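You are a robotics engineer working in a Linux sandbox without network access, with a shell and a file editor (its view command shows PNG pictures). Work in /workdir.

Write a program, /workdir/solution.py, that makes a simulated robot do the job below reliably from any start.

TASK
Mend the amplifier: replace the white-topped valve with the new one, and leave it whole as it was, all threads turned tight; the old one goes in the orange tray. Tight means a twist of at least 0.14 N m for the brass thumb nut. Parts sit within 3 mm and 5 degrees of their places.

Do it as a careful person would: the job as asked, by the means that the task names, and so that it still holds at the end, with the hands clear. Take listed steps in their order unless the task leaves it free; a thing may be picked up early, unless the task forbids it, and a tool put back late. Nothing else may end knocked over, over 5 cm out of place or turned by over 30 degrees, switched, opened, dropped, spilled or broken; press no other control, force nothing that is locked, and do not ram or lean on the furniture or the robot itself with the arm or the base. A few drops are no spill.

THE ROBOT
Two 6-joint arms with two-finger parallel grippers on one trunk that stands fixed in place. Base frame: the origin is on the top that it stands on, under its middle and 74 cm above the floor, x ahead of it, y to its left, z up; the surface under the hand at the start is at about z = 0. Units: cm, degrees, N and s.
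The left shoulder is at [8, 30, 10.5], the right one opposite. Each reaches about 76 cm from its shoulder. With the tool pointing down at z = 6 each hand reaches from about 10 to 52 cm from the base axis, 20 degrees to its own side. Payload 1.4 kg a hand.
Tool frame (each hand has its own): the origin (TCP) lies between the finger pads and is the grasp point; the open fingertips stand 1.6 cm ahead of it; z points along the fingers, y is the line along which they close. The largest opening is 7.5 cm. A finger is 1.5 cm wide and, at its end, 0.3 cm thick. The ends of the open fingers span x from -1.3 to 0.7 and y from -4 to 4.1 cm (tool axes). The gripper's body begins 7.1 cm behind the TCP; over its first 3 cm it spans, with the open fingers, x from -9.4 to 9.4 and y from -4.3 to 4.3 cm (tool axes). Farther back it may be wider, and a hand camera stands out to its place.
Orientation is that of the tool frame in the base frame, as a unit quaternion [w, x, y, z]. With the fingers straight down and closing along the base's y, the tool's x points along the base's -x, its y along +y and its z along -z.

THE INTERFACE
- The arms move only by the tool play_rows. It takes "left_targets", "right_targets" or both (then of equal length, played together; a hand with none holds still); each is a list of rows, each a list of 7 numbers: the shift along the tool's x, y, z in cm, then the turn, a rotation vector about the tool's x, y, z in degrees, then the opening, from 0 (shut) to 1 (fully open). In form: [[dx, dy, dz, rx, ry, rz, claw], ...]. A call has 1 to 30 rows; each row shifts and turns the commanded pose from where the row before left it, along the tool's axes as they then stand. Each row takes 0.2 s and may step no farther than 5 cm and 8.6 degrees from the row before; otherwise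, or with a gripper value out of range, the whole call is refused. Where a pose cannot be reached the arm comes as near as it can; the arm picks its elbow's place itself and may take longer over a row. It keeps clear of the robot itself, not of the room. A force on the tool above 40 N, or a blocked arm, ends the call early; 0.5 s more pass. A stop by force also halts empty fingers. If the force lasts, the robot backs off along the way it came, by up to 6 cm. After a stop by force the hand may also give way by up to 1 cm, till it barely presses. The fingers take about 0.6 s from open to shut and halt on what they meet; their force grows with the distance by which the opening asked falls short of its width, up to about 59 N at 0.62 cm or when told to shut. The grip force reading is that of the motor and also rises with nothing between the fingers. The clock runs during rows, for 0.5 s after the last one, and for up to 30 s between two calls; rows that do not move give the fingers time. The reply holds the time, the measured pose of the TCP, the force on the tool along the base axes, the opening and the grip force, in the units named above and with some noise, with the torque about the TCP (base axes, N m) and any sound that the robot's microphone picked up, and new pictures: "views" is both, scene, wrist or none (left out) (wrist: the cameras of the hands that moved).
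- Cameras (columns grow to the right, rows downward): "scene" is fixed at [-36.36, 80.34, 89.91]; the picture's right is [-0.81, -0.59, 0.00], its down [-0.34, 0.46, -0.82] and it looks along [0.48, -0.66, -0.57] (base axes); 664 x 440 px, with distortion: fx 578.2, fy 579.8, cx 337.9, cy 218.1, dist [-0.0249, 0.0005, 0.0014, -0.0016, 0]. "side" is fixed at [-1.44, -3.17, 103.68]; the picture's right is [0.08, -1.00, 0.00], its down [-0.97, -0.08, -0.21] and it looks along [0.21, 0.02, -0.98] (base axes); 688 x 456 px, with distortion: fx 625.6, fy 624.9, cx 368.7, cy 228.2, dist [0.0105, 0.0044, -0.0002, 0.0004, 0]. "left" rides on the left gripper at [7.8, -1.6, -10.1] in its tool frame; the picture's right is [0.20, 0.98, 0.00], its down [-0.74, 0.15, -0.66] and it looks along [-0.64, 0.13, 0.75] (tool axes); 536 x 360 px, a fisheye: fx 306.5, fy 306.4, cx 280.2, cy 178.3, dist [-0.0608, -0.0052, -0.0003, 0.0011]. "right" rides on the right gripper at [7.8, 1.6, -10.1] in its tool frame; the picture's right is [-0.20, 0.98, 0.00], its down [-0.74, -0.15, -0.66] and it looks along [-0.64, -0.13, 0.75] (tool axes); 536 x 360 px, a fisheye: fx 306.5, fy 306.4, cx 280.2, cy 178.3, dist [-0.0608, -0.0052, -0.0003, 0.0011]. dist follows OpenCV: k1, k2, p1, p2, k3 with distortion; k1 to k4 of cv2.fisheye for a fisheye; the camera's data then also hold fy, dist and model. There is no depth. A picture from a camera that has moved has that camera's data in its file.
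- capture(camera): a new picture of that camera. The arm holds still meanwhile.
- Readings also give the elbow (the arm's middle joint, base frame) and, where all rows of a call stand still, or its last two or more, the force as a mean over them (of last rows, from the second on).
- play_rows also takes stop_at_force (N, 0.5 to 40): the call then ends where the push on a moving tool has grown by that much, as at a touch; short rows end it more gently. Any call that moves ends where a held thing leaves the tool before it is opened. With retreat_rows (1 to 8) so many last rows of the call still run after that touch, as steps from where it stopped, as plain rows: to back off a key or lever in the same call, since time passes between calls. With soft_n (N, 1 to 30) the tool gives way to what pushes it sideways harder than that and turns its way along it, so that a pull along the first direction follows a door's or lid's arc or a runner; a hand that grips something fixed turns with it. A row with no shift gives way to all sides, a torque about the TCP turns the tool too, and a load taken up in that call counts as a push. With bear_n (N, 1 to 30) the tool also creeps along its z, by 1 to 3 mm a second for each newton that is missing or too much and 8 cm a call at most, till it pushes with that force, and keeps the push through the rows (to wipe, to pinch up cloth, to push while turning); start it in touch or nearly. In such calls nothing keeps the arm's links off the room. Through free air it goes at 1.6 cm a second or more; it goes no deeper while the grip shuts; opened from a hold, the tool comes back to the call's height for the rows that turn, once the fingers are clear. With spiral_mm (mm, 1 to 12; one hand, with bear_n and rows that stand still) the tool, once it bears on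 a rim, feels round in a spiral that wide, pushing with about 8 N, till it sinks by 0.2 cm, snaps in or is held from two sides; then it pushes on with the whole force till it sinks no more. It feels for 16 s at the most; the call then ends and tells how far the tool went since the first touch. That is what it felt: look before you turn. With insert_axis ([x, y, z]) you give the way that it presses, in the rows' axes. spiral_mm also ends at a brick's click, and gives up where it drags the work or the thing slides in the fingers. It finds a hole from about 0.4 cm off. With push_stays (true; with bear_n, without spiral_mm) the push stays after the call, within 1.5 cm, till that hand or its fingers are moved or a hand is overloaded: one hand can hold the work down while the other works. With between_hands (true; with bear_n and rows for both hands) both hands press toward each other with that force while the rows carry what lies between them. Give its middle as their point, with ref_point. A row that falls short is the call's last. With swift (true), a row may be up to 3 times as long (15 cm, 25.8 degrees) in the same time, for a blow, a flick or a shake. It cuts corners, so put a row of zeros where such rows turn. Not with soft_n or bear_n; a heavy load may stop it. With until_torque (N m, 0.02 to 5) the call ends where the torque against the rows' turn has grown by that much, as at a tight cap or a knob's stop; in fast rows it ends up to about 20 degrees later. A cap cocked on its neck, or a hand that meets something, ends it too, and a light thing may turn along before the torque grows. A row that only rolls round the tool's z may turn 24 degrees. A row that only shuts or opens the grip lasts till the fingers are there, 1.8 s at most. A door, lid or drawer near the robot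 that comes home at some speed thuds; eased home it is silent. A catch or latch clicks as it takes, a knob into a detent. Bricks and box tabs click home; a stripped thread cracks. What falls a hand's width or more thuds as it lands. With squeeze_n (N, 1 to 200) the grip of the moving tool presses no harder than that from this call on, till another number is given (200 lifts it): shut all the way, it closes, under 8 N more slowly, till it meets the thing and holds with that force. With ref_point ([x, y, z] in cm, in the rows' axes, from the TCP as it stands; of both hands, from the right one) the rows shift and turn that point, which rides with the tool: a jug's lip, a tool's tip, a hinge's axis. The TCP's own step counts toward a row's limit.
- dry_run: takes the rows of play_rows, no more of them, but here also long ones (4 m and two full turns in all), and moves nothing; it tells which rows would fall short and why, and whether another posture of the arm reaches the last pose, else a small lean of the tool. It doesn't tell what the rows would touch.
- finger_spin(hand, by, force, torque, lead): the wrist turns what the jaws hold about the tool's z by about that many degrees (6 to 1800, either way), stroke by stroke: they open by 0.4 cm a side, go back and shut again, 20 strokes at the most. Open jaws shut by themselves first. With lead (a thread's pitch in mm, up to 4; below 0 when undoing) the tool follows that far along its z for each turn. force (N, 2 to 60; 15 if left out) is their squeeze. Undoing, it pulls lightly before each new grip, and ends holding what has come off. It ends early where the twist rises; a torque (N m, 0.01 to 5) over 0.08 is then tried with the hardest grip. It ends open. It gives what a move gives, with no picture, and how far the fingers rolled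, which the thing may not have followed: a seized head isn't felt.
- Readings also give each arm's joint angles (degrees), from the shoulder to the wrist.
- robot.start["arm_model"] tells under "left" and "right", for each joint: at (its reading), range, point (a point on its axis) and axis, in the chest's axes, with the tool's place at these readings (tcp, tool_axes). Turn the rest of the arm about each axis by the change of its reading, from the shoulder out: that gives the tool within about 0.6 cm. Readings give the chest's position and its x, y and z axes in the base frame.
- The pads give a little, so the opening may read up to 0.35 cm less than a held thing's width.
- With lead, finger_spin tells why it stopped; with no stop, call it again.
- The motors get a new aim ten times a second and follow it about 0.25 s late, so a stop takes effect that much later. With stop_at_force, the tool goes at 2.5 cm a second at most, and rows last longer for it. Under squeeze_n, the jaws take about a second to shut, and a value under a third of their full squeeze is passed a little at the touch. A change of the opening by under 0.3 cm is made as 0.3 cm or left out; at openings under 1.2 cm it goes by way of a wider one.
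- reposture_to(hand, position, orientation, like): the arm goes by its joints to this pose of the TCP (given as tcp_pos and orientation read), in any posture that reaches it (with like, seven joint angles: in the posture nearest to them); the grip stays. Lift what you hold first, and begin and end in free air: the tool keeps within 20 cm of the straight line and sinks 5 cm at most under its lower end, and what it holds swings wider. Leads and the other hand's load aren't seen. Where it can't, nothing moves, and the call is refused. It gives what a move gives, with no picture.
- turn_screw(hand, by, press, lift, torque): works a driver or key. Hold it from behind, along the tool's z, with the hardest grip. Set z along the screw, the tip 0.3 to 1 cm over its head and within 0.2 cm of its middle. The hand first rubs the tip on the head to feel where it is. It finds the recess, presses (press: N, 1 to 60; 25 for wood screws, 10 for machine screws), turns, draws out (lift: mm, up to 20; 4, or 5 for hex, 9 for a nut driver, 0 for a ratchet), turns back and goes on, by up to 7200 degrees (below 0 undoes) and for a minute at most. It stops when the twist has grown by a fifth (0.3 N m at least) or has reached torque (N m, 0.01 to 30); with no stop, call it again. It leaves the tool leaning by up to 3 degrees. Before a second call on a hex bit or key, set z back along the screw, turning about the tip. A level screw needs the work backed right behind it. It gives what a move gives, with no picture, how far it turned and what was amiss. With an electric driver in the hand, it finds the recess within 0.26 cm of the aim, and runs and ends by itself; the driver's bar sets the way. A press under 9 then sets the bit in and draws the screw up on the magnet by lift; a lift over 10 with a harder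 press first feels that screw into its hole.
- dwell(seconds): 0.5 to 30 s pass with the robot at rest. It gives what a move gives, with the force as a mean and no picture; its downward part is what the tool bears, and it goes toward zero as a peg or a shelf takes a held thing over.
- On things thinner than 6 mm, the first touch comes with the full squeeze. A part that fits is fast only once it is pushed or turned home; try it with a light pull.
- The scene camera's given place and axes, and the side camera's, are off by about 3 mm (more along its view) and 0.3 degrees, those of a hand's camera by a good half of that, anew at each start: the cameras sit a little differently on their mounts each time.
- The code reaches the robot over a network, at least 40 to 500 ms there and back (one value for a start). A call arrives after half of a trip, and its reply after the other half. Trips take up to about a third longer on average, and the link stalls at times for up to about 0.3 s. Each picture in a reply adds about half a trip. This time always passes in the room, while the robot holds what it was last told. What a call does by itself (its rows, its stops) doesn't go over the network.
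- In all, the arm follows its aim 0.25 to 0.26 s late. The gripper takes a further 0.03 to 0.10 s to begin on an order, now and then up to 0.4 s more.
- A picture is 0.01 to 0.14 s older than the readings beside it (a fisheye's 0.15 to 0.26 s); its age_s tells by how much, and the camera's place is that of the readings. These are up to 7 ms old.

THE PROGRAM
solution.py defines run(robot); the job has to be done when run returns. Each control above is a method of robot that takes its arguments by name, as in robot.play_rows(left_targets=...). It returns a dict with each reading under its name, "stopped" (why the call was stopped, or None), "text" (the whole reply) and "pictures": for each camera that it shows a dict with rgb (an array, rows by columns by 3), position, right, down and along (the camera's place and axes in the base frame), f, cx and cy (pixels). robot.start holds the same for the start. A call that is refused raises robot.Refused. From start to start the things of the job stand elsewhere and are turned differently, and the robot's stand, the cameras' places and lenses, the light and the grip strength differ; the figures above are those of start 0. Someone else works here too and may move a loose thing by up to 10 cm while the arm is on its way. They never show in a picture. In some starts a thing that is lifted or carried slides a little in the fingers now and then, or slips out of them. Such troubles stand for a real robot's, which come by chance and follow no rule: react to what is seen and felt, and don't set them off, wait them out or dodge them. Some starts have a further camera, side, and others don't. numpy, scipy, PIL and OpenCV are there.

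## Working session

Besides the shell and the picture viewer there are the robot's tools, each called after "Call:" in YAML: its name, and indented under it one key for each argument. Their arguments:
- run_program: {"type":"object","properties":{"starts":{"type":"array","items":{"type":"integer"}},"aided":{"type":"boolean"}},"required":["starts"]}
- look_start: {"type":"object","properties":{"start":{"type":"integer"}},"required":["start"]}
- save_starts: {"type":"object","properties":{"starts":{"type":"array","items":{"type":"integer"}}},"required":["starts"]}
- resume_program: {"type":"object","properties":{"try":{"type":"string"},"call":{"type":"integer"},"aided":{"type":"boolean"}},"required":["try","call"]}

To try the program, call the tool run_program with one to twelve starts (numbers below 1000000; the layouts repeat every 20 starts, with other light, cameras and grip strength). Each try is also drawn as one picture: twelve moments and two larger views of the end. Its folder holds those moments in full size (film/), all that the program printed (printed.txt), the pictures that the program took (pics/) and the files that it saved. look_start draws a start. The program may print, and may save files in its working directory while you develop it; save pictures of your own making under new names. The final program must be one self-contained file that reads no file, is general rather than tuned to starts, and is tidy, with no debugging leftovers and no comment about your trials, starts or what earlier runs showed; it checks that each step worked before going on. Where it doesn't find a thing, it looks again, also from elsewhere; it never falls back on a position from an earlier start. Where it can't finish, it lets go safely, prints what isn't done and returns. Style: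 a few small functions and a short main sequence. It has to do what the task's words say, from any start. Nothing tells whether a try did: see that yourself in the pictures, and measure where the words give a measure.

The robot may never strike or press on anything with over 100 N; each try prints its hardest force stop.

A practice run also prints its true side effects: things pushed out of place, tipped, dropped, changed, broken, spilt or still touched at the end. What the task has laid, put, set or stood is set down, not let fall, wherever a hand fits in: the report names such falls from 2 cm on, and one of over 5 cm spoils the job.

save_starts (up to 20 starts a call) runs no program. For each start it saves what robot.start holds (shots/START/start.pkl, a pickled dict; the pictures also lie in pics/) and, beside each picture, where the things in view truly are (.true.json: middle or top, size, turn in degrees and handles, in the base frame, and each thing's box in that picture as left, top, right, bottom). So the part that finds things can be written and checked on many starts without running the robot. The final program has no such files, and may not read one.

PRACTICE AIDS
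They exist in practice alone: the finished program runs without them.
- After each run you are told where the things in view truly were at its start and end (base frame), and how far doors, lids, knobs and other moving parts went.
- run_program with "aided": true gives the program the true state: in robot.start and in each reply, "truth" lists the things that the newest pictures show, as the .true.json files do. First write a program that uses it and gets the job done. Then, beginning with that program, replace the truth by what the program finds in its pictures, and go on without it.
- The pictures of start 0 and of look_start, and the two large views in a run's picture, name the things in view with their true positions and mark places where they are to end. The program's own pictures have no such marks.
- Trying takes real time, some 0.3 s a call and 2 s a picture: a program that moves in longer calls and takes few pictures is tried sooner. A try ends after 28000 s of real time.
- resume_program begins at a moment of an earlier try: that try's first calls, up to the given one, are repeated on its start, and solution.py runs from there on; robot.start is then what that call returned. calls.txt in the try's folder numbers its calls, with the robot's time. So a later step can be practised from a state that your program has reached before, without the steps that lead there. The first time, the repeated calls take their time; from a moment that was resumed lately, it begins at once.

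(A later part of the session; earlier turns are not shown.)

Call:
run_program:
  starts: [0,1,2,3,4,5,6,7,8,9,19,11]
  aided: true

```text
start 0: the program ran to its end; ended at 1677 s after 863 calls; force stops 0; side effects: none; picture: runs/033_start0/film.png
truly, at the start (base frame, cm): valve amplifier middle [23.2, -0.9, 8.0], turned -94.0 degrees; valve guard middle [20.0, -0.7, 14.1], turned -94.0 degrees; valve middle [20.4, 4.3, 8.8], turned -94.0 degrees; valve middle [19.4, -23.1, 1.5], turned -98.0 degrees; valve middle [19.6, -5.7, 8.8], turned -94.0 degrees; brass thumb nut middle [20.7, 9.0, 15.5], turned -94.0 degrees; brass thumb nut middle [19.2, -10.3, 15.5], turned -94.0 degrees; white-topped valve middle [20.0, -0.7, 8.8], turned -94.0 degrees; orange tray top [32.7, 20.0, 0.4], turned -90.0 degrees; microphone grille middle [32.7, 37.0, 2.4], turned -90.0 degrees; valve holder middle [31.7, -22.0, 1.7], turned 90.0 degrees; orange tray middle [32.7, 20.0, 1.4], turned -90.0 degrees; blue microphone sleeve middle [32.7, 45.0, 3.3], turned -90.0 degrees; orange rubber damper middle [24.7, 38.0, 0.4], turned -90.0 degrees; yellow foam liner middle [24.7, 45.0, 1.5], turned -90.0 degrees; microphone capsule middle [17.7, 38.0, 1.1], turned -90.0 degrees
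truly, at the end (base frame, cm): valve amplifier middle [23.2, -0.9, 8.0], turned -94.0 degrees; valve guard middle [20.0, -0.6, 14.1], turned -95.0 degrees; valve middle [20.4, 4.3, 8.8], turned -94.0 degrees; valve middle [20.0, -0.7, 8.8], turned -95.0 degrees; valve middle [19.6, -5.7, 8.8], turned -94.0 degrees; brass thumb nut middle [20.7, 9.0, 15.5], turned 135.0 degrees; brass thumb nut middle [19.2, -10.3, 15.5], turned 27.0 degrees; white-topped valve middle [33.9, 20.2, 1.9], turned 174.0 degrees; orange tray top [32.7, 20.0, 0.4], turned -90.0 degrees; orange tray middle [32.7, 20.0, 1.4], turned -90.0 degrees; valve holder middle [31.7, -22.0, 1.7], turned 90.0 degrees; microphone grille middle [32.7, 37.0, 2.4], turned -90.0 degrees; orange rubber damper middle [24.7, 38.0, 0.4], turned -90.0 degrees; blue microphone sleeve middle [32.7, 45.0, 3.3], turned -90.0 degrees; microphone capsule middle [17.7, 38.0, 1.1], turned -90.0 degrees; valve amplifier volume knob middle [14.8, -9.1, 2.7], turned to 0.0 degrees (shut -135.0, open 135.0)
truly, parts that move: valve amplifier volume knob turns from -135 (shut) to 135 (open) degrees: 0 at the start, 0 to 0 on the way, 0 at the end
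test drop thumb_nut at call 143
#347 the new valve is not where it was
Mishap at 'plug in': the new valve is not where it was.
#374 no free way for the right arm
Mishap at 'plug in': no free way for the right arm.
#407 the right arm was stopped
Mishap at 'plug in': the right arm was stopped.
The new valve is in, the guard is on, both nuts are tight and the old valve lies in the tray.

start 1: the program ran to its end; ended at 1425 s after 898 calls; force stops 0; side effects: none; picture: runs/033_start1/film.png
truly, at the start (base frame, cm): valve amplifier middle [22.0, 4.4, 8.0], turned -64.0 degrees; valve guard middle [19.1, 3.0, 14.1], turned -64.0 degrees; valve middle [16.9, 7.4, 8.8], turned -64.0 degrees; valve middle [19.9, -16.8, 1.5], turned -17.0 degrees; valve middle [21.3, -1.5, 8.8], turned -64.0 degrees; brass thumb nut middle [14.8, 11.6, 15.5], turned -64.0 degrees; brass thumb nut middle [23.4, -5.7, 15.5], turned -64.0 degrees; white-topped valve middle [19.1, 3.0, 8.8], turned -64.0 degrees; orange tray top [37.7, 25.0, 0.4], turned -90.0 degrees; orange tray middle [37.7, 25.0, 1.4], turned -90.0 degrees; microphone grille middle [37.7, 42.0, 2.4], turned -90.0 degrees; valve holder middle [36.7, -17.0, 1.7], turned 90.0 degrees; orange rubber damper middle [29.7, 43.0, 0.4], turned -90.0 degrees; blue microphone sleeve middle [37.7, 50.0, 3.3], turned -90.0 degrees; amplifier leaflet middle [56.7, 12.5, 13.3], turned -93.0 degrees; microphone capsule middle [22.7, 43.0, 1.1], turned -90.0 degrees
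truly, at the end (base frame, cm): valve amplifier middle [22.0, 4.4, 8.0], turned -64.0 degrees; valve guard middle [19.1, 2.9, 14.1], turned -64.0 degrees; valve middle [16.9, 7.4, 8.8], turned -64.0 degrees; valve middle [19.1, 3.0, 8.8], turned -64.0 degrees; valve middle [21.3, -1.5, 8.8], turned -64.0 degrees; brass thumb nut middle [14.8, 11.6, 15.5], turned 92.0 degrees; brass thumb nut middle [23.4, -5.7, 15.5], turned 147.0 degrees; white-topped valve middle [38.8, 26.3, 1.9], turned 96.0 degrees; orange tray top [37.7, 25.0, 0.4], turned -90.0 degrees; valve holder middle [36.7, -17.0, 1.7], turned 90.0 degrees; orange tray middle [37.7, 25.0, 1.4], turned -90.0 degrees; valve amplifier volume knob middle [18.9, -6.9, 2.7], turned to 0.0 degrees (shut -135.0, open 135.0); microphone grille middle [37.7, 42.0, 2.4], turned -90.0 degrees; amplifier leaflet middle [56.7, 12.5, 13.3], turned -93.0 degrees; orange rubber damper middle [29.7, 43.0, 0.4], turned -90.0 degrees; microphone capsule middle [22.7, 43.0, 1.1], turned -90.0 degrees
truly, parts that move: valve amplifier volume knob turns from -135 (shut) to 135 (open) degrees: 0 at the start, 0 to 0 on the way, 0 at the end
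test drop thumb_nut at call 317
#439 the amplifier is not where it was
Mishap at 'plug in': the amplifier is not where it was.
#475 the amplifier is not where it was
Mishap at 'plug in': the amplifier is not where it was.
The new valve is in, the guard is on, both nuts are tight and the old valve lies in the tray.

start 2: the program ran to its end; ended at 1652 s after 949 calls; force stops 0; side effects: none; picture: runs/033_start2/film.png
truly, at the start (base frame, cm): valve amplifier middle [17.2, -5.6, 8.0], turned -83.0 degrees; valve guard middle [14.1, -6.0, 14.1], turned -83.0 degrees; valve middle [13.4, -1.1, 8.8], turned -83.0 degrees; valve middle [36.3, -20.0, 1.5], turned -23.0 degrees; valve middle [14.7, -11.0, 8.8], turned -83.0 degrees; brass thumb nut middle [12.9, 3.6, 15.5], turned -83.0 degrees; brass thumb nut middle [15.2, -15.7, 15.5], turned -83.0 degrees; white-topped valve middle [14.1, -6.0, 8.8], turned -83.0 degrees; orange tray top [30.6, 15.8, 0.4], turned -148.0 degrees; microphone grille middle [32.7, 42.0, 2.4], turned -90.0 degrees; valve holder middle [31.7, -17.0, 1.7], turned 90.0 degrees; orange tray middle [30.6, 15.8, 1.4], turned -148.0 degrees; orange rubber damper middle [24.7, 43.0, 0.4], turned -90.0 degrees; blue microphone sleeve middle [32.7, 50.0, 3.3], turned -90.0 degrees; yellow foam liner middle [24.7, 50.0, 1.5], turned -90.0 degrees; amplifier leaflet middle [53.0, -3.8, 13.3], turned -90.0 degrees
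truly, at the end (base frame, cm): valve amplifier middle [17.2, -5.6, 8.0], turned -83.0 degrees; valve guard middle [14.0, -6.0, 14.1], turned -83.0 degrees; valve middle [13.4, -1.1, 8.8], turned -83.0 degrees; valve middle [14.0, -6.0, 8.8], turned -84.0 degrees; valve middle [14.6, -11.0, 8.8], turned -83.0 degrees; brass thumb nut middle [12.9, 3.6, 15.5], turned -99.0 degrees; brass thumb nut middle [15.2, -15.7, 15.5], turned 1.0 degrees; white-topped valve middle [31.6, 17.0, 1.9], turned -169.0 degrees; orange tray top [30.6, 15.8, 0.4], turned -149.0 degrees; valve holder middle [31.7, -17.0, 1.7], turned 90.0 degrees; orange tray middle [30.6, 15.8, 1.4], turned -149.0 degrees; valve amplifier volume knob middle [10.6, -15.3, 2.7], turned to 0.0 degrees (shut -135.0, open 135.0); microphone grille middle [32.7, 42.0, 2.4], turned -90.0 degrees; amplifier leaflet middle [53.0, -3.8, 13.3], turned -90.0 degrees; orange rubber damper middle [24.7, 43.0, 0.4], turned -90.0 degrees; microphone capsule middle [17.7, 43.0, 1.1], turned -90.0 degrees
truly, parts that move: valve amplifier volume knob turns from -135 (shut) to 135 (open) degrees: 0 at the start, 0 to 0 on the way, 0 at the end
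test drop thumb_nut at call 163
#166 the thumb nut slipped out of the fingers
Mishap at 'take off': the thumb nut slipped out of the fingers.
The new valve is in, the guard is on, both nuts are tight and the old valve lies in the tray.

start 3: the program ran to its end; ended at 1678 s after 948 calls; force stops 0; side effects: none; picture: runs/033_start3/film.png
truly, at the start (base frame, cm): valve amplifier middle [16.2, 5.1, 8.0], turned -80.0 degrees; valve guard middle [13.1, 4.5, 14.1], turned -80.0 degrees; valve middle [12.2, 9.4, 8.8], turned -80.0 degrees; valve middle [23.8, -12.4, 1.5], turned -99.0 degrees; valve middle [14.0, -0.4, 8.8], turned -80.0 degrees; brass thumb nut middle [11.3, 14.0, 15.5], turned -80.0 degrees; brass thumb nut middle [14.8, -5.1, 15.5], turned -80.0 degrees; white-topped valve middle [13.1, 4.5, 8.8], turned -80.0 degrees; orange tray top [32.7, 20.0, 0.4], turned -90.0 degrees; microphone grille middle [32.7, 37.0, 2.4], turned -90.0 degrees; valve holder middle [31.7, -22.0, 1.7], turned 90.0 degrees; orange tray middle [32.7, 20.0, 1.4], turned -90.0 degrees; blue microphone sleeve middle [32.7, 45.0, 3.3], turned -90.0 degrees; orange rubber damper middle [24.7, 38.0, 0.4], turned -90.0 degrees; yellow foam liner middle [24.7, 45.0, 1.5], turned -90.0 degrees; microphone capsule middle [17.7, 38.0, 1.1], turned -90.0 degrees
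truly, at the end (base frame, cm): valve amplifier middle [16.2, 5.1, 8.0], turned -80.0 degrees; valve guard middle [13.0, 4.5, 14.1], turned -80.0 degrees; valve middle [12.2, 9.4, 8.8], turned -80.0 degrees; valve middle [13.0, 4.5, 8.8], turned -80.0 degrees; valve middle [14.0, -0.4, 8.8], turned -80.0 degrees; brass thumb nut middle [11.3, 14.0, 15.5], turned -128.0 degrees; brass thumb nut middle [14.8, -5.1, 15.5], turned 39.0 degrees; white-topped valve middle [33.6, 18.6, 1.9], turned -111.0 degrees; orange tray top [32.7, 20.0, 0.4], turned -90.0 degrees; valve holder middle [31.7, -22.0, 1.7], turned 90.0 degrees; orange tray middle [32.7, 20.0, 1.4], turned -90.0 degrees; microphone grille middle [32.7, 37.0, 2.4], turned -90.0 degrees; orange rubber damper middle [24.7, 38.0, 0.4], turned -90.0 degrees; blue microphone sleeve middle [32.7, 45.0, 3.3], turned -90.0 degrees; microphone capsule middle [17.7, 38.0, 1.1], turned -90.0 degrees; amplifier leaflet middle [51.5, -2.0, 13.3], turned -90.0 degrees
truly, parts that move: valve amplifier volume knob turns from -135 (shut) to 135 (open) degrees: 0 at the start, 0 to 0 on the way, -0 at the end
test drop thumb_nut at call 337
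#340 the thumb nut slipped out of the fingers
Mishap at 'take off': the thumb nut slipped out of the fingers.
The new valve is in, the guard is on, both nuts are tight and the old valve lies in the tray.

start 4: the program ran to its end; ended at 2891 s after 974 calls; force stops 0; side effects: none; picture: runs/033_start4/film.png
truly, at the start (base frame, cm): valve amplifier middle [17.7, -6.2, 8.0], turned -83.0 degrees; valve guard middle [14.6, -6.6, 14.1], turned -83.0 degrees; valve middle [14.0, -1.6, 8.8], turned -83.0 degrees; valve middle [17.7, 20.8, 1.5], turned 31.0 degrees; valve middle [15.1, -11.6, 8.8], turned -83.0 degrees; brass thumb nut middle [13.5, 3.0, 15.5], turned -83.0 degrees; brass thumb nut middle [15.7, -16.2, 15.5], turned -83.0 degrees; white-topped valve middle [14.6, -6.6, 8.8], turned -83.0 degrees; orange tray top [30.8, 24.1, 0.4], turned -84.0 degrees; orange tray middle [30.8, 24.1, 1.4], turned -84.0 degrees; microphone grille middle [32.7, 47.0, 2.4], turned -90.0 degrees; valve holder middle [31.7, -12.0, 1.7], turned 90.0 degrees; amplifier leaflet middle [51.5, 10.8, 13.3], turned -94.0 degrees; orange rubber damper middle [24.7, 48.0, 0.4], turned -90.0 degrees; blue microphone sleeve middle [32.7, 55.0, 3.3], turned -90.0 degrees; microphone capsule middle [17.7, 48.0, 1.1], turned -90.0 degrees
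truly, at the end (base frame, cm): valve amplifier middle [17.7, -6.2, 8.0], turned -83.0 degrees; valve guard middle [14.6, -6.6, 14.1], turned -83.0 degrees; valve middle [14.0, -1.6, 8.8], turned -83.0 degrees; valve middle [17.7, 20.8, 1.5], turned 31.0 degrees; valve middle [15.1, -11.6, 8.8], turned -83.0 degrees; brass thumb nut middle [8.8, 1.5, 1.0], turned -56.0 degrees; brass thumb nut middle [15.7, -16.2, 15.5], turned -83.0 degrees; white-topped valve middle [14.6, -6.6, 8.8], turned -83.0 degrees; orange tray top [30.8, 24.1, 0.4], turned -84.0 degrees; orange tray middle [30.8, 24.1, 1.4], turned -84.0 degrees; valve holder middle [31.7, -12.0, 1.7], turned 90.0 degrees; amplifier leaflet middle [51.5, 10.8, 13.3], turned -94.0 degrees; valve amplifier volume knob middle [11.1, -15.9, 2.7], turned to -0.0 degrees (shut -135.0, open 135.0); microphone grille middle [32.7, 47.0, 2.4], turned -90.0 degrees; orange rubber damper middle [24.7, 48.0, 0.4], turned -90.0 degrees; microphone capsule middle [17.7, 48.0, 1.1], turned -90.0 degrees
truly, parts that move: valve amplifier volume knob turns from -135 (shut) to 135 (open) degrees: 0 at the start, 0 to 0 on the way, -0 at the end
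test drop thumb_nut at call 169
#172 the thumb nut slipped out of the fingers
Mishap at 'take off': the thumb nut slipped out of the fingers.
#301 the thumb nut is nowhere to be seen
Mishap at 'take off': the thumb nut is nowhere to be seen.
#438 the thumb nut is nowhere to be seen
Mishap at 'take off': the thumb nut is nowhere to be seen.
#480 no way to bring the thumb nut to its place
Mishap at 'take off': no way to bring the thumb nut to its place.
#563 no way to bring the thumb nut to its place
Mishap at 'take off': no way to bring the thumb nut to its place.
#699 no way to bring the thumb nut to its place
Mishap at 'take off': no way to bring the thumb nut to its place.
#837 the thumb nut is nowhere to be seen
Mishap at 'take off': the thumb nut is nowhere to be seen.
#969 the thumb nut is nowhere to be seen
Mishap at 'take off': the thumb nut is nowhere to be seen.
Stopped: 'take off' does not succeed. Not done: put the old valve in the tray, plug in the new valve, screw the thumb nuts tight.

start 5: the program ran to its end; ended at 1557 s after 894 calls; force stops 0; side effects: none; picture: runs/033_start5/film.png
truly, at the start (base frame, cm): valve amplifier middle [26.0, -6.0, 8.0], turned -84.0 degrees; valve guard middle [22.8, -6.3, 14.1], turned -84.0 degrees; valve middle [22.3, -1.3, 8.8], turned -84.0 degrees; valve middle [41.1, -15.7, 1.5], turned -179.0 degrees; valve middle [23.3, -11.3, 8.8], turned -84.0 degrees; brass thumb nut middle [21.9, 3.4, 15.5], turned -84.0 degrees; brass thumb nut middle [23.8, -15.9, 15.5], turned -84.0 degrees; white-topped valve middle [22.8, -6.3, 8.8], turned -84.0 degrees; orange tray top [42.7, 10.0, 0.4], turned -90.0 degrees; microphone grille middle [42.7, 27.0, 2.4], turned -90.0 degrees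; blue microphone sleeve middle [42.7, 35.0, 3.3], turned -90.0 degrees; valve holder middle [41.7, -32.0, 1.7], turned 90.0 degrees; yellow foam liner middle [34.7, 35.0, 1.5], turned -90.0 degrees; orange rubber damper middle [34.7, 28.0, 0.4], turned -90.0 degrees; microphone capsule middle [27.7, 28.0, 1.1], turned -90.0 degrees; stand stem middle [27.7, 35.0, 2.4], turned -90.0 degrees
truly, at the end (base frame, cm): valve amplifier middle [26.0, -6.0, 8.0], turned -84.0 degrees; valve guard middle [22.8, -6.3, 14.1], turned -84.0 degrees; valve middle [22.3, -1.3, 8.8], turned -84.0 degrees; valve middle [22.8, -6.3, 8.8], turned -85.0 degrees; valve middle [23.3, -11.3, 8.8], turned -84.0 degrees; brass thumb nut middle [21.9, 3.4, 15.5], turned -162.0 degrees; brass thumb nut middle [23.8, -15.9, 15.5], turned -6.0 degrees; white-topped valve middle [44.0, 11.1, 1.9], turned -112.0 degrees; orange tray top [42.7, 10.0, 0.4], turned -90.0 degrees; microphone capsule middle [27.7, 28.0, 1.1], turned -90.0 degrees; valve amplifier volume knob middle [19.2, -15.5, 2.7], turned to 0.0 degrees (shut -135.0, open 135.0); microphone grille middle [42.7, 27.0, 2.4], turned -90.0 degrees; orange rubber damper middle [34.7, 28.0, 0.4], turned -90.0 degrees; yellow foam liner middle [34.7, 35.0, 1.5], turned -90.0 degrees; stand stem middle [27.7, 35.0, 2.4], turned -90.0 degrees; blue microphone sleeve middle [42.7, 35.0, 3.3], turned -90.0 degrees
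truly, parts that move: valve amplifier volume knob turns from -135 (shut) to 135 (open) degrees: 0 at the start, 0 to 0 on the way, 0 at the end
test drop thumb_nut at call 260
#263 the thumb nut slipped out of the fingers
Mishap at 'take off': the thumb nut slipped out of the fingers.
The new valve is in, the guard is on, both nuts are tight and the old valve lies in the tray.

start 6: the program ran to its end; ended at 2922 s after 1284 calls; force stops 0; side effects: none; picture: runs/033_start6/film.png
truly, at the start (base frame, cm): valve amplifier middle [17.9, 3.6, 8.0], turned -85.0 degrees; valve guard middle [14.8, 3.4, 14.1], turned -85.0 degrees; valve middle [14.4, 8.4, 8.8], turned -85.0 degrees; valve middle [31.2, 3.3, 1.5], turned 176.0 degrees; valve middle [15.2, -1.6, 8.8], turned -85.0 degrees; brass thumb nut middle [14.0, 13.1, 15.5], turned -85.0 degrees; brass thumb nut middle [15.5, -6.3, 15.5], turned -85.0 degrees; white-topped valve middle [14.8, 3.4, 8.8], turned -85.0 degrees; orange tray top [27.7, 25.0, 0.4], turned -90.0 degrees; orange tray middle [27.7, 25.0, 1.4], turned -90.0 degrees; microphone grille middle [27.7, 42.0, 2.4], turned -90.0 degrees; valve holder middle [26.7, -17.0, 1.7], turned 90.0 degrees; blue microphone sleeve middle [27.7, 50.0, 3.3], turned -90.0 degrees; orange rubber damper middle [19.7, 43.0, 0.4], turned -90.0 degrees; amplifier leaflet middle [47.8, -0.9, 13.3], turned -88.0 degrees; yellow foam liner middle [19.7, 50.0, 1.5], turned -90.0 degrees
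truly, at the end (base frame, cm): valve amplifier middle [17.9, 3.6, 8.0], turned -85.0 degrees; valve guard middle [14.7, 3.4, 14.1], turned -86.0 degrees; valve middle [14.4, 8.4, 8.8], turned -85.0 degrees; valve middle [14.8, 3.4, 8.8], turned -86.0 degrees; valve middle [15.1, -1.6, 8.8], turned -85.0 degrees; brass thumb nut middle [14.0, 13.1, 15.5], turned -33.0 degrees; brass thumb nut middle [15.5, -6.3, 15.5], turned -66.0 degrees; white-topped valve middle [27.6, 25.5, 1.9], turned -68.0 degrees; orange tray top [27.7, 25.0, 0.4], turned -90.0 degrees; orange tray middle [27.7, 25.0, 1.4], turned -90.0 degrees; valve holder middle [26.7, -17.0, 1.7], turned 90.0 degrees; microphone grille middle [27.7, 42.0, 2.4], turned -90.0 degrees; amplifier leaflet middle [47.8, -0.9, 13.3], turned -88.0 degrees; orange rubber damper middle [19.7, 43.0, 0.4], turned -90.0 degrees; blue microphone sleeve middle [27.7, 50.0, 3.3], turned -90.0 degrees; valve amplifier volume knob middle [10.9, -5.7, 2.7], turned to 0.0 degrees (shut -135.0, open 135.0)
truly, parts that move: valve amplifier volume knob turns from -135 (shut) to 135 (open) degrees: 0 at the start, 0 to 0 on the way, 0 at the end
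test drop thumb_nut at call 158
#161 the thumb nut slipped out of the fingers
Mishap at 'take off': the thumb nut slipped out of the fingers.
#246 no way to bring the thumb nut to its place
Mishap at 'take off': no way to bring the thumb nut to its place.
#274 the left arm was stopped on its way
Mishap at 'take off': the left arm was stopped on its way.
#294 the left arm was stopped on its way
Mishap at 'take off': the left arm was stopped on its way.
#345 the left arm was stopped on its way
Mishap at 'take off': the left arm was stopped on its way.
#365 the left arm was stopped on its way
Mishap at 'take off': the left arm was stopped on its way.
#921 no way to bring the thumb nut to its place
Mishap at 'put nut on': no way to bring the thumb nut to its place.
The new valve is in, the guard is on, both nuts are tight and the old valve lies in the tray.

start 7: the program ran to its end; ended at 1811 s after 955 calls; force stops 0; side effects: none; picture: runs/033_start7/film.png
truly, at the start (base frame, cm): valve amplifier middle [26.0, -4.0, 8.0], turned -102.0 degrees; valve guard middle [22.9, -3.4, 14.1], turned -102.0 degrees; valve middle [23.9, 1.5, 8.8], turned -102.0 degrees; valve middle [41.7, -9.7, 1.5], turned -157.0 degrees; valve middle [21.9, -8.3, 8.8], turned -102.0 degrees; brass thumb nut middle [24.8, 6.1, 15.5], turned -102.0 degrees; brass thumb nut middle [20.9, -12.9, 15.5], turned -102.0 degrees; white-topped valve middle [22.9, -3.4, 8.8], turned -102.0 degrees; orange tray top [42.7, 10.0, 0.4], turned -90.0 degrees; microphone grille middle [42.7, 27.0, 2.4], turned -90.0 degrees; blue microphone sleeve middle [42.7, 35.0, 3.3], turned -90.0 degrees; valve holder middle [41.7, -32.0, 1.7], turned 90.0 degrees; orange rubber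 damper middle [34.7, 28.0, 0.4], turned -90.0 degrees; yellow foam liner middle [34.7, 35.0, 1.5], turned -90.0 degrees; microphone capsule middle [27.7, 28.0, 1.1], turned -90.0 degrees; stand stem middle [27.7, 35.0, 2.4], turned -90.0 degrees
truly, at the end (base frame, cm): valve amplifier middle [26.0, -4.0, 8.0], turned -102.0 degrees; valve guard middle [22.8, -3.3, 14.1], turned -102.0 degrees; valve middle [23.9, 1.5, 8.8], turned -102.0 degrees; valve middle [22.9, -3.4, 8.8], turned -101.0 degrees; valve middle [21.9, -8.3, 8.8], turned -102.0 degrees; brass thumb nut middle [24.8, 6.1, 15.5], turned -23.0 degrees; brass thumb nut middle [20.9, -12.9, 15.5], turned 67.0 degrees; white-topped valve middle [43.9, 9.3, 1.9], turned 67.0 degrees; orange tray top [42.7, 10.0, 0.4], turned -90.0 degrees; microphone capsule middle [27.7, 28.0, 1.1], turned -90.0 degrees; microphone grille middle [42.7, 27.0, 2.4], turned -90.0 degrees; orange rubber damper middle [34.7, 28.0, 0.4], turned -90.0 degrees; yellow foam liner middle [34.7, 35.0, 1.5], turned -90.0 degrees; stand stem middle [27.7, 35.0, 2.4], turned -90.0 degrees; blue microphone sleeve middle [42.7, 35.0, 3.3], turned -90.0 degrees; valve holder middle [41.7, -32.0, 1.7], turned 90.0 degrees
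truly, parts that move: valve amplifier volume knob turns from -135 (shut) to 135 (open) degrees: 0 at the start, 0 to 0 on the way, 0 at the end
test drop thumb_nut at call 258
#261 the thumb nut slipped out of the fingers
Mishap at 'take off': the thumb nut slipped out of the fingers.
#564 the guard does not go in
Mishap at 'put guard on': the guard does not go in.
The new valve is in, the guard is on, both nuts are tight and the old valve lies in the tray.

start 8: the program ran to its end; ended at 1509 s after 903 calls; force stops 0; side effects: none; picture: runs/033_start8/film.png
truly, at the start (base frame, cm): valve amplifier middle [15.3, -2.4, 8.0], turned -85.0 degrees; valve guard middle [12.2, -2.7, 14.1], turned -85.0 degrees; valve middle [11.7, 2.3, 8.8], turned -85.0 degrees; valve middle [24.1, -28.4, 1.5], turned 39.0 degrees; valve middle [12.6, -7.6, 8.8], turned -85.0 degrees; brass thumb nut middle [11.3, 7.0, 15.5], turned -85.0 degrees; brass thumb nut middle [13.0, -12.3, 15.5], turned -85.0 degrees; white-topped valve middle [12.2, -2.7, 8.8], turned -85.0 degrees; orange tray top [32.3, -0.2, 0.4], turned 23.0 degrees; microphone grille middle [32.7, 37.0, 2.4], turned -90.0 degrees; valve holder middle [31.7, -22.0, 1.7], turned 90.0 degrees; blue microphone sleeve middle [32.7, 45.0, 3.3], turned -90.0 degrees; orange rubber damper middle [24.7, 38.0, 0.4], turned -90.0 degrees; yellow foam liner middle [24.7, 45.0, 1.5], turned -90.0 degrees; amplifier leaflet middle [51.8, -8.2, 13.3], turned -89.0 degrees; microphone capsule middle [17.7, 38.0, 1.1], turned -90.0 degrees
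truly, at the end (base frame, cm): valve amplifier middle [15.3, -2.4, 8.0], turned -85.0 degrees; valve guard middle [12.1, -2.7, 14.1], turned -85.0 degrees; valve middle [11.7, 2.3, 8.8], turned -85.0 degrees; valve middle [12.2, -2.7, 8.8], turned -85.0 degrees; valve middle [12.6, -7.6, 8.8], turned -85.0 degrees; brass thumb nut middle [11.3, 7.0, 15.5], turned 94.0 degrees; brass thumb nut middle [13.0, -12.3, 15.5], turned 46.0 degrees; white-topped valve middle [32.0, 0.1, 1.9], turned 35.0 degrees; orange tray top [32.3, -0.2, 0.4], turned 23.0 degrees; valve holder middle [31.7, -22.0, 1.7], turned 90.0 degrees; microphone grille middle [32.7, 37.0, 2.4], turned -90.0 degrees; amplifier leaflet middle [51.8, -8.2, 13.3], turned -89.0 degrees; orange rubber damper middle [24.7, 38.0, 0.4], turned -90.0 degrees; blue microphone sleeve middle [32.7, 45.0, 3.3], turned -90.0 degrees; microphone capsule middle [17.7, 38.0, 1.1], turned -90.0 degrees; yellow foam liner middle [24.7, 45.0, 1.5], turned -90.0 degrees
truly, parts that move: valve amplifier volume knob turns from -135 (shut) to 135 (open) degrees: 0 at the start, 0 to 0 on the way, -0 at the end
test drop thumb_nut at call 148
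#151 the thumb nut slipped out of the fingers
Mishap at 'take off': the thumb nut slipped out of the fingers.
#396 the new valve is not where it was
Mishap at 'plug in': the new valve is not where it was.
The new valve is in, the guard is on, both nuts are tight and the old valve lies in the tray.

start 9: the program ran to its end; ended at 2402 s after 874 calls; force stops 0; side effects: none; picture: runs/033_start9/film.png
truly, at the start (base frame, cm): valve amplifier middle [17.6, 6.2, 8.0], turned -76.0 degrees; valve guard middle [14.5, 5.5, 14.1], turned -76.0 degrees; valve middle [13.2, 10.3, 8.8], turned -76.0 degrees; valve middle [27.0, -11.9, 1.5], turned -112.0 degrees; valve middle [15.7, 0.6, 8.8], turned -76.0 degrees; brass thumb nut middle [12.0, 14.8, 15.5], turned -76.0 degrees; brass thumb nut middle [16.9, -3.9, 15.5], turned -76.0 degrees; white-topped valve middle [14.5, 5.4, 8.8], turned -76.0 degrees; orange tray top [27.7, 25.0, 0.4], turned -90.0 degrees; valve holder middle [26.7, -17.0, 1.7], turned 90.0 degrees; orange tray middle [27.7, 25.0, 1.4], turned -90.0 degrees; microphone grille middle [27.7, 42.0, 2.4], turned -90.0 degrees; blue microphone sleeve middle [27.7, 50.0, 3.3], turned -90.0 degrees; orange rubber damper middle [19.7, 43.0, 0.4], turned -90.0 degrees; amplifier leaflet middle [44.6, -4.3, 13.3], turned -90.0 degrees; yellow foam liner middle [19.7, 50.0, 1.5], turned -90.0 degrees
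truly, at the end (base frame, cm): valve amplifier middle [17.6, 6.2, 8.0], turned -76.0 degrees; valve guard middle [14.5, 5.4, 14.1], turned -76.0 degrees; valve middle [13.2, 10.3, 8.8], turned -76.0 degrees; valve middle [27.0, -11.9, 1.5], turned -112.0 degrees; valve middle [15.7, 0.6, 8.8], turned -76.0 degrees; brass thumb nut middle [25.2, 35.6, 0.8], turned 15.0 degrees; brass thumb nut middle [15.9, -1.9, 5.8], turned 14.0 degrees; white-topped valve middle [14.5, 5.4, 8.8], turned -76.0 degrees; orange tray top [27.7, 25.0, 0.4], turned -90.0 degrees; orange tray middle [27.7, 25.0, 1.4], turned -90.0 degrees; valve holder middle [26.7, -17.0, 1.7], turned 90.0 degrees; amplifier leaflet middle [44.6, -4.3, 13.3], turned -90.0 degrees; microphone grille middle [27.7, 42.0, 2.4], turned -90.0 degrees; orange rubber damper middle [19.7, 43.0, 0.4], turned -90.0 degrees; blue microphone sleeve middle [27.7, 50.0, 3.3], turned -90.0 degrees; valve amplifier volume knob middle [12.3, -4.2, 2.7], turned to -0.0 degrees (shut -135.0, open 135.0)
truly, parts that move: valve amplifier volume knob turns from -135 (shut) to 135 (open) degrees: 0 at the start, 0 to 0 on the way, -0 at the end
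test drop thumb_nut at call 372
#375 the thumb nut slipped out of the fingers
Mishap at 'take off': the thumb nut slipped out of the fingers.
#514 no way to bring the thumb nut to its place
Mishap at 'take off': no way to bring the thumb nut to its place.
#535 no free way for the right arm
Mishap at 'take off': no free way for the right arm.
#558 no free way for the right arm
Mishap at 'take off': no free way for the right arm.
#625 no free way for the right arm
Mishap at 'take off': no free way for the right arm.
#693 no free way for the right arm
Mishap at 'take off': no free way for the right arm.
#728 no way to bring the thumb nut to its place
Mishap at 'take off': no way to bring the thumb nut to its place.
#869 no way to bring the thumb nut to its place
Mishap at 'take off': no way to bring the thumb nut to its place.
Stopped: 'take off' does not succeed. Not done: put the old valve in the tray, plug in the new valve, screw the thumb nuts tight.

start 19: the program ran to its end; ended at 1766 s after 973 calls; force stops 0; side effects: none; picture: runs/033_start19/film.png
truly, at the start (base frame, cm): valve amplifier middle [22.3, -7.5, 8.0], turned -129.0 degrees; valve guard middle [19.8, -5.5, 14.1], turned -129.0 degrees; valve middle [22.9, -1.6, 8.8], turned -129.0 degrees; valve middle [40.1, -10.6, 1.5], turned -134.0 degrees; valve middle [16.6, -9.3, 8.8], turned -129.0 degrees; brass thumb nut middle [25.9, 2.1, 15.5], turned -129.0 degrees; brass thumb nut middle [13.7, -13.0, 15.5], turned -129.0 degrees; white-topped valve middle [19.8, -5.5, 8.8], turned -129.0 degrees; orange tray top [37.7, 15.0, 0.4], turned -90.0 degrees; microphone grille middle [37.7, 32.0, 2.4], turned -90.0 degrees; valve holder middle [36.7, -27.0, 1.7],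 turned 90.0 degrees; blue microphone sleeve middle [37.7, 40.0, 3.3], turned -90.0 degrees; orange rubber damper middle [29.7, 33.0, 0.4], turned -90.0 degrees; yellow foam liner middle [29.7, 40.0, 1.5], turned -90.0 degrees; orange tray middle [37.7, 15.0, 1.4], turned -90.0 degrees; microphone capsule middle [22.7, 33.0, 1.1], turned -90.0 degrees
truly, at the end (base frame, cm): valve amplifier middle [22.3, -7.5, 8.0], turned -129.0 degrees; valve guard middle [19.8, -5.5, 14.1], turned -129.0 degrees; valve middle [22.9, -1.6, 8.8], turned -129.0 degrees; valve middle [19.8, -5.5, 8.8], turned -129.0 degrees; valve middle [16.6, -9.3, 8.8], turned -129.0 degrees; brass thumb nut middle [25.9, 2.1, 15.5], turned -11.0 degrees; brass thumb nut middle [13.7, -13.0, 15.5], turned -37.0 degrees; white-topped valve middle [38.0, 15.5, 1.9], turned 91.0 degrees; orange tray top [37.7, 15.0, 0.4], turned -90.0 degrees; valve holder middle [36.7, -27.0, 1.7], turned 90.0 degrees; microphone grille middle [37.7, 32.0, 2.4], turned -90.0 degrees; microphone capsule middle [22.7, 33.0, 1.1], turned -90.0 degrees; orange rubber damper middle [29.7, 33.0, 0.4], turned -90.0 degrees; orange tray middle [37.7, 15.0, 1.4], turned -90.0 degrees; blue microphone sleeve middle [37.7, 40.0, 3.3], turned -90.0 degrees; yellow foam liner middle [29.7, 40.0, 1.5], turned -90.0 degrees
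truly, parts that move: valve amplifier volume knob turns from -135 (shut) to 135 (open) degrees: 0 at the start, 0 to 0 on the way, 0 at the end
test drop thumb_nut at call 187
#190 the thumb nut slipped out of the fingers
Mishap at 'take off': the thumb nut slipped out of the fingers.
The new valve is in, the guard is on, both nuts are tight and the old valve lies in the tray.

start 11: the program ran to its end; ended at 1799 s after 924 calls; force stops 0; side effects: none; picture: runs/033_start11/film.png
truly, at the start (base frame, cm): valve amplifier middle [26.6, 5.9, 8.0], turned -142.0 degrees; valve guard middle [24.6, 8.4, 14.1], turned -142.0 degrees; valve middle [28.5, 11.5, 8.8], turned -142.0 degrees; valve middle [27.5, -16.4, 1.5], turned -156.0 degrees; valve middle [20.6, 5.3, 8.8], turned -142.0 degrees; brass thumb nut middle [32.2, 14.4, 15.5], turned -142.0 degrees; brass thumb nut middle [16.9, 2.4, 15.5], turned -142.0 degrees; white-topped valve middle [24.6, 8.4, 8.8], turned -142.0 degrees; orange tray top [37.7, 30.0, 0.4], turned -90.0 degrees; orange tray middle [37.7, 30.0, 1.4], turned -90.0 degrees; microphone grille middle [37.7, 47.0, 2.4], turned -90.0 degrees; valve holder middle [36.7, -12.0, 1.7], turned 90.0 degrees; orange rubber damper middle [29.7, 48.0, 0.4], turned -90.0 degrees; blue microphone sleeve middle [37.7, 55.0, 3.3], turned -90.0 degrees; microphone capsule middle [22.7, 48.0, 1.1], turned -90.0 degrees; yellow foam liner middle [29.7, 55.0, 1.5], turned -90.0 degrees
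truly, at the end (base frame, cm): valve amplifier middle [26.5, 5.9, 8.0], turned -142.0 degrees; valve guard middle [24.6, 8.5, 14.1], turned -142.0 degrees; valve middle [28.5, 11.5, 8.8], turned -142.0 degrees; valve middle [24.6, 8.4, 8.8], turned -142.0 degrees; valve middle [20.6, 5.3, 8.8], turned -142.0 degrees; brass thumb nut middle [32.2, 14.4, 15.5], turned 44.0 degrees; brass thumb nut middle [16.9, 2.4, 15.5], turned 169.0 degrees; white-topped valve middle [38.9, 28.8, 1.9], turned -112.0 degrees; orange tray top [37.8, 29.8, 0.4], turned -90.0 degrees; orange tray middle [37.8, 29.8, 1.4], turned -90.0 degrees; valve holder middle [36.7, -12.0, 1.7], turned 90.0 degrees; valve amplifier volume knob middle [14.8, 6.5, 2.7], turned to -0.0 degrees (shut -135.0, open 135.0); microphone grille middle [37.7, 47.0, 2.4], turned -90.0 degrees; orange rubber damper middle [29.7, 48.0, 0.4], turned -90.0 degrees; microphone capsule middle [22.7, 48.0, 1.1], turned -90.0 degrees; amplifier leaflet middle [56.0, -0.1, 13.3], turned -87.0 degrees
truly, parts that move: valve amplifier volume knob turns from -135 (shut) to 135 (open) degrees: 0 at the start, 0 to 0 on the way, -0 at the end
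test drop thumb_nut at call 306
#309 the thumb nut slipped out of the fingers
Mishap at 'take off': the thumb nut slipped out of the fingers.
The new valve is in, the guard is on, both nuts are tight and the old valve lies in the tray.
```

```bash
cd /workdir; cp final_030.py solution.py; cat dev/lg.sh; ls runs/033_start0; grep -n "MISHAP\|=====\|TEST" runs/033_start0/log.txt | cut -c1-260; echo; grep -n "MISHAP\|=====\|TEST" runs/033_start1/log.txt | cut -c1-260; echo;  grep -n "MISHAP\|=====\|TEST" runs/033_start6/log.txt | cut -c1-260
```

```text
# lg.sh run from-pattern [n] : log without looks
grep -v " look \|viewpoint\|^roll\|^  File\|^    [ a-z_~^]*[~^(]" /workdir/runs/$1/log.txt | sed -n "/$2/,\$p" | head -${3:-60} | cut -c1-${4:-170} | sed 's/  */ /g'
calls.txt
film
film.png
log.pkl
log.txt
pics
printed.txt
solution.py
5:===== look_round 0 t 10.4 call 4
71:===== take_off 0 t 133.5 call 51
104:TEST DROP 143
112:===== take_off 0 t 343.1 call 155
163:===== take_off 0 t 566.5 call 282
173:===== pick_out_old_valve 0 t 601.3 call 304
177:===== put_in_tray 0 t 609.7 call 308
195:===== plug_in 0 t 659.3 call 335
211:MISHAP the new valve is not where it was [('plug_in', 1868), ('bring', 1568), ('pick', 1494), ('reach', 1457), ('confirm', 1078)]
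212:===== plug_in 1 t 694.2 call 347
247:MISHAP no free way for the right arm [('plug_in', 1868), ('bring', 1568), ('pick', 1494), ('reach', 1456), ('travel', 740)]
248:===== plug_in 2 t 771.4 call 374
284:MISHAP the right arm was stopped [('plug_in', 1868), ('bring', 1568), ('pick', 1494), ('reach', 1459), ('settle', 771)]
285:===== plug_in 3 t 903.9 call 407
368:===== put_guard_on 0 t 1080.3 call 488
384:===== put_nut_on 0 t 1123.1 call 519
454:===== put_nut_on 0 t 1383.2 call 673
520:===== stand_back 0 t 1670.2 call 858

5:===== look_round 0 t 10.5 call 4
75:===== take_off 0 t 134.6 call 52
130:===== take_off 0 t 369.6 call 201
177:TEST DROP 317
186:===== take_off 0 t 597.0 call 328
196:===== pick_out_old_valve 0 t 627.2 call 349
200:===== put_in_tray 0 t 634.8 call 353
219:===== plug_in 0 t 677.9 call 380
276:MISHAP the amplifier is not where it was [('plug_in', 1876), ('leave_seated', 1680), ('misfit', 1647)]
277:===== plug_in 1 t 782.8 call 439
313:MISHAP the amplifier is not where it was [('plug_in', 1876), ('leave_seated', 1680), ('misfit', 1647)]
314:===== plug_in 2 t 819.8 call 475
356:===== put_guard_on 0 t 864.8 call 521
376:===== put_nut_on 0 t 903.6 call 552
462:===== put_nut_on 0 t 1170.5 call 732
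536:===== stand_back 0 t 1419.3 call 893

5:===== look_round 0 t 11.3 call 4
72:===== take_off 0 t 165.4 call 56
113:TEST DROP 158
115:MISHAP the thumb nut slipped out of the fingers [('take_off', 2026), ('take_off', 1823), ('park', 1628), ('carry', 2021), ('jaws', 798), ('call', 1014), ('check_hold', 616)]
116:===== take_off 1 t 394.5 call 161
201:MISHAP no way to bring the thumb nut to its place [('take_off', 2026), ('take_off', 1823), ('park', 1627), ('bring', 1576)]
202:===== take_off 2 t 672.2 call 246
241:MISHAP the left arm was stopped on its way [('take_off', 2026), ('take_off', 1823), ('park', 1627), ('bring', 1560), ('pick', 1494), ('reach', 1456), ('travel', 748)]
242:===== take_off 3 t 750.2 call 274
269:MISHAP the left arm was stopped on its way [('take_off', 2026), ('take_off', 1823), ('park', 1627), ('bring', 1560), ('pick', 1494), ('reach', 1456), ('travel', 748)]
270:===== take_off 4 t 808.8 call 294
329:MISHAP the left arm was stopped on its way [('take_off', 2026), ('take_off', 1823), ('park', 1627), ('bring', 1560), ('pick', 1494), ('reach', 1456), ('travel', 748)]
330:===== take_off 5 t 988.8 call 345
357:MISHAP the left arm was stopped on its way [('take_off', 2026), ('take_off', 1823), ('park', 1627), ('bring', 1560), ('pick', 1494), ('reach', 1456), ('travel', 748)]
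358:===== take_off 6 t 1042.3 call 365
411:===== take_off 0 t 1155.8 call 412
449:===== take_off 0 t 1392.1 call 511
461:===== pick_out_old_valve 0 t 1436.2 call 535
465:===== put_in_tray 0 t 1447.0 call 540
500:===== plug_in 0 t 1567.4 call 586
586:===== put_guard_on 0 t 1724.4 call 681
610:===== put_nut_on 0 t 1801.3 call 737
810:MISHAP no way to bring the thumb nut to its place [('put_nut_on', 1890), ('bring', 1576)]
811:===== put_nut_on 1 t 2238.9 call 921
918:===== put_nut_on 0 t 2618.2 call 1126
974:===== stand_back 0 t 2913.2 call 1279
```

```bash
cd /workdir; cat dev/hooks.py; cat dev/pics.py dev/show.py
```

```text
# ---- DEV hooks
import pickle, traceback, time, resource
np.set_printoptions(precision=2, suppress=True, linewidth=200)
LOG=[dict(n=0)]; NCALL=[0]; OUT=open('log.txt','w')
PK=open('log.pkl','wb')
def _flush():
    pickle.dump(LOG.pop(),PK); PK.flush()
def P(*a):
    print(*a,file=OUT,flush=True)
    if a[0]=='MISHAP': print('#%d'%NCALL[0],a[1])
def _notes(r): return [l for l in r['text'].split('\n') if not l.startswith(('left_','right_','chest','time','stops so far')) and 'joints allow' not in l and l not in('taken','')]
def _state(w):
    T=w.things+[t for a in w.arms for t in (a.foot,a.camera,a.hand)]+w.cameras
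    ref=lambda p: None if p is None else ('arm',w.arms.index(p)) if p in w.arms else ('thing',T.index(p))
    return dict(heights=w.heights.astype(np.int8),casts=[t.cast for t in T],old=ref(w.old),mean=w.belief.mean.copy(),cov=w.belief.cov.astype(np.float32),things=[(t.local,ref(t.parent)) for t in T],
        arms=[dict(aim=a.aim,command=a.command,bias=a.bias,opening=a.opening,adrift=a.adrift,held=ref(a.held)) for a in w.arms],
        reading={k:v for k,v in w.reading.items() if k not in('pictures','arm_model')})
def _restore(w,s):
    T=w.things+[t for a in w.arms for t in (a.foot,a.camera,a.hand)]+w.cameras
    de=lambda p: None if p is None else (w.arms if p[0]=='arm' else T)[p[1]]
    w.belief.mean,w.belief.cov=s['mean'].copy(),s['cov'].astype(float)+1e-6*np.eye(len(s['cov']))
    for t,(l,p) in zip(T,s['things']): t.local,t.parent=l,de(p)
    w.reading.update(s['reading']); w.heights[:len(s["heights"])]=s["heights"]; w.old=de(s['old'])
    for t,c in zip(T,s['casts']): t.cast=c
    for v in w.valves*bool(w.old): v.solids=valve_solids('white' if v is w.old else 'getter')
    for a,d in zip(w.arms,s['arms']):
        a.__dict__.update(d); a.held=de(d['held']); a.joints=a.chain.solve(tool_pose(w.reading,a.side)); a.hand.solids=hand_solids(round(float(a.read('gripper_width')),1))
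def _trace(w,control,args,r):
    NCALL[0]+=1
    _flush()
    LOG.append(dict(n=NCALL[0],control=control,args=args,cpu=time.process_time(),reply={k:v if k!='pictures' else {c:dict(p,rgb=None) for c,p in v.items()} for k,v in r.items() if k!='arm_model'}))
    n=_notes(r)
    if n or r['stopped']: P('  #%d'%NCALL[0],control,r.get('time'),n or r['stopped'])
def _note(w,view,things,sh,ln):
    res=list(zip(sh,ln)); arm=view.camera.parent
    LOG[-1].setdefault('fits',[]).append(dict(state=_state(w),things=[w.things.index(t) if t in w.things else -1 for t in things],res=res,
        uv=getattr(view,'dots',[np.zeros((0,2))])[0],good=getattr(view,'dots',[0,[]])[1]))
    P('  #%d look'%NCALL[0],view.camera.name[:2],' '.join('%s %.2f/%d'%(t.name.split()[-1][:5],*x) for t,x in zip(things,res)))
World.say=lambda w,*a:P(*a); World.trace=_trace; World.note=_note
def checkpoint(w,name):
    P('== checkpoint',name,'call',NCALL[0],'t',w.reading['time'])
    st={k:v for k,v in w.robot.start.items()} if 'START' not in globals() else START
    st=dict(st,pictures={c:{k:v for k,v in p.items() if k!='rgb'} for c,p in st['pictures'].items()})
    pickle.dump(dict(state=_state(w),start=st,n=NCALL[0]),open('ck_%s.pkl'%name,'wb'))
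def resumed(robot):
    global START
    import base64,zlib
    ck=pickle.loads(zlib.decompress(base64.b64decode(CKPT))); START=ck['start']
    class R: start=START
    w=World(R); w.robot=robot; _restore(w,ck['state']); w.chart([]); w.reading.update(robot.start); NCALL[0]=ck['n']
    return w
def truth(w,name): return [t for t in w.reading.get('truth',[]) if t['name']==name and 'centre' in t]
def tshow(w,name): P('   truth',name,[(t['centre'],t['yaw'],t['tilt']) for t in truth(w,name)])
_run=run
def run(robot):
    LOG[0]['start']=robot.start
    try: _run(robot)
    except Exception: P(traceback.format_exc()); print(traceback.format_exc()[-400:])
    finally: _flush(); P('cpu %.0f s, memory %.0f MB'%(time.process_time(),resource.getrusage(0).ru_maxrss/1000))
"""pics.py run cols scale names..."""
import sys,cv2,numpy as np,glob
d='/workdir/runs/%s/pics/'%sys.argv[1]; cols=int(sys.argv[2]); s=float(sys.argv[3]); ims=[]
for n in sys.argv[4:]:
    f=glob.glob(d+'%03d_*.png'%int(n))[0]; im=cv2.imread(f); im=cv2.resize(im,(int(536*s),int(360*s)),interpolation=cv2.INTER_CUBIC)
    cv2.putText(im,f.split('/')[-1],(4,14),0,.5,(0,255,255),1); ims.append(im)
while len(ims)%cols: ims.append(ims[0]*0)
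cv2.imwrite('/workdir/v/z.png',np.vstack([np.hstack(ims[i:i+cols]) for i in range(0,len(ims),cols)]))
"""show.py run cols scale crop|- call numbers... (suffix r: raw)"""
from lib import *
L={e['n']:e for e in entries(sys.argv[1])}
crop=None if sys.argv[4]=='-' else eval(sys.argv[4]); ims=[]
for n in sys.argv[5:]:
    e=L[int(n.rstrip('r'))]; p=list(e['reply']['pictures'].values())[0]; f=e.get('fits',[dict(uv=[],good=[])])[-1]
    ims.append(draw(p['rgb'],[] if n.endswith('r') else f['uv'],f['good'],float(sys.argv[3]),crop))
mont(ims,int(sys.argv[2]),labels=sys.argv[5:])
```

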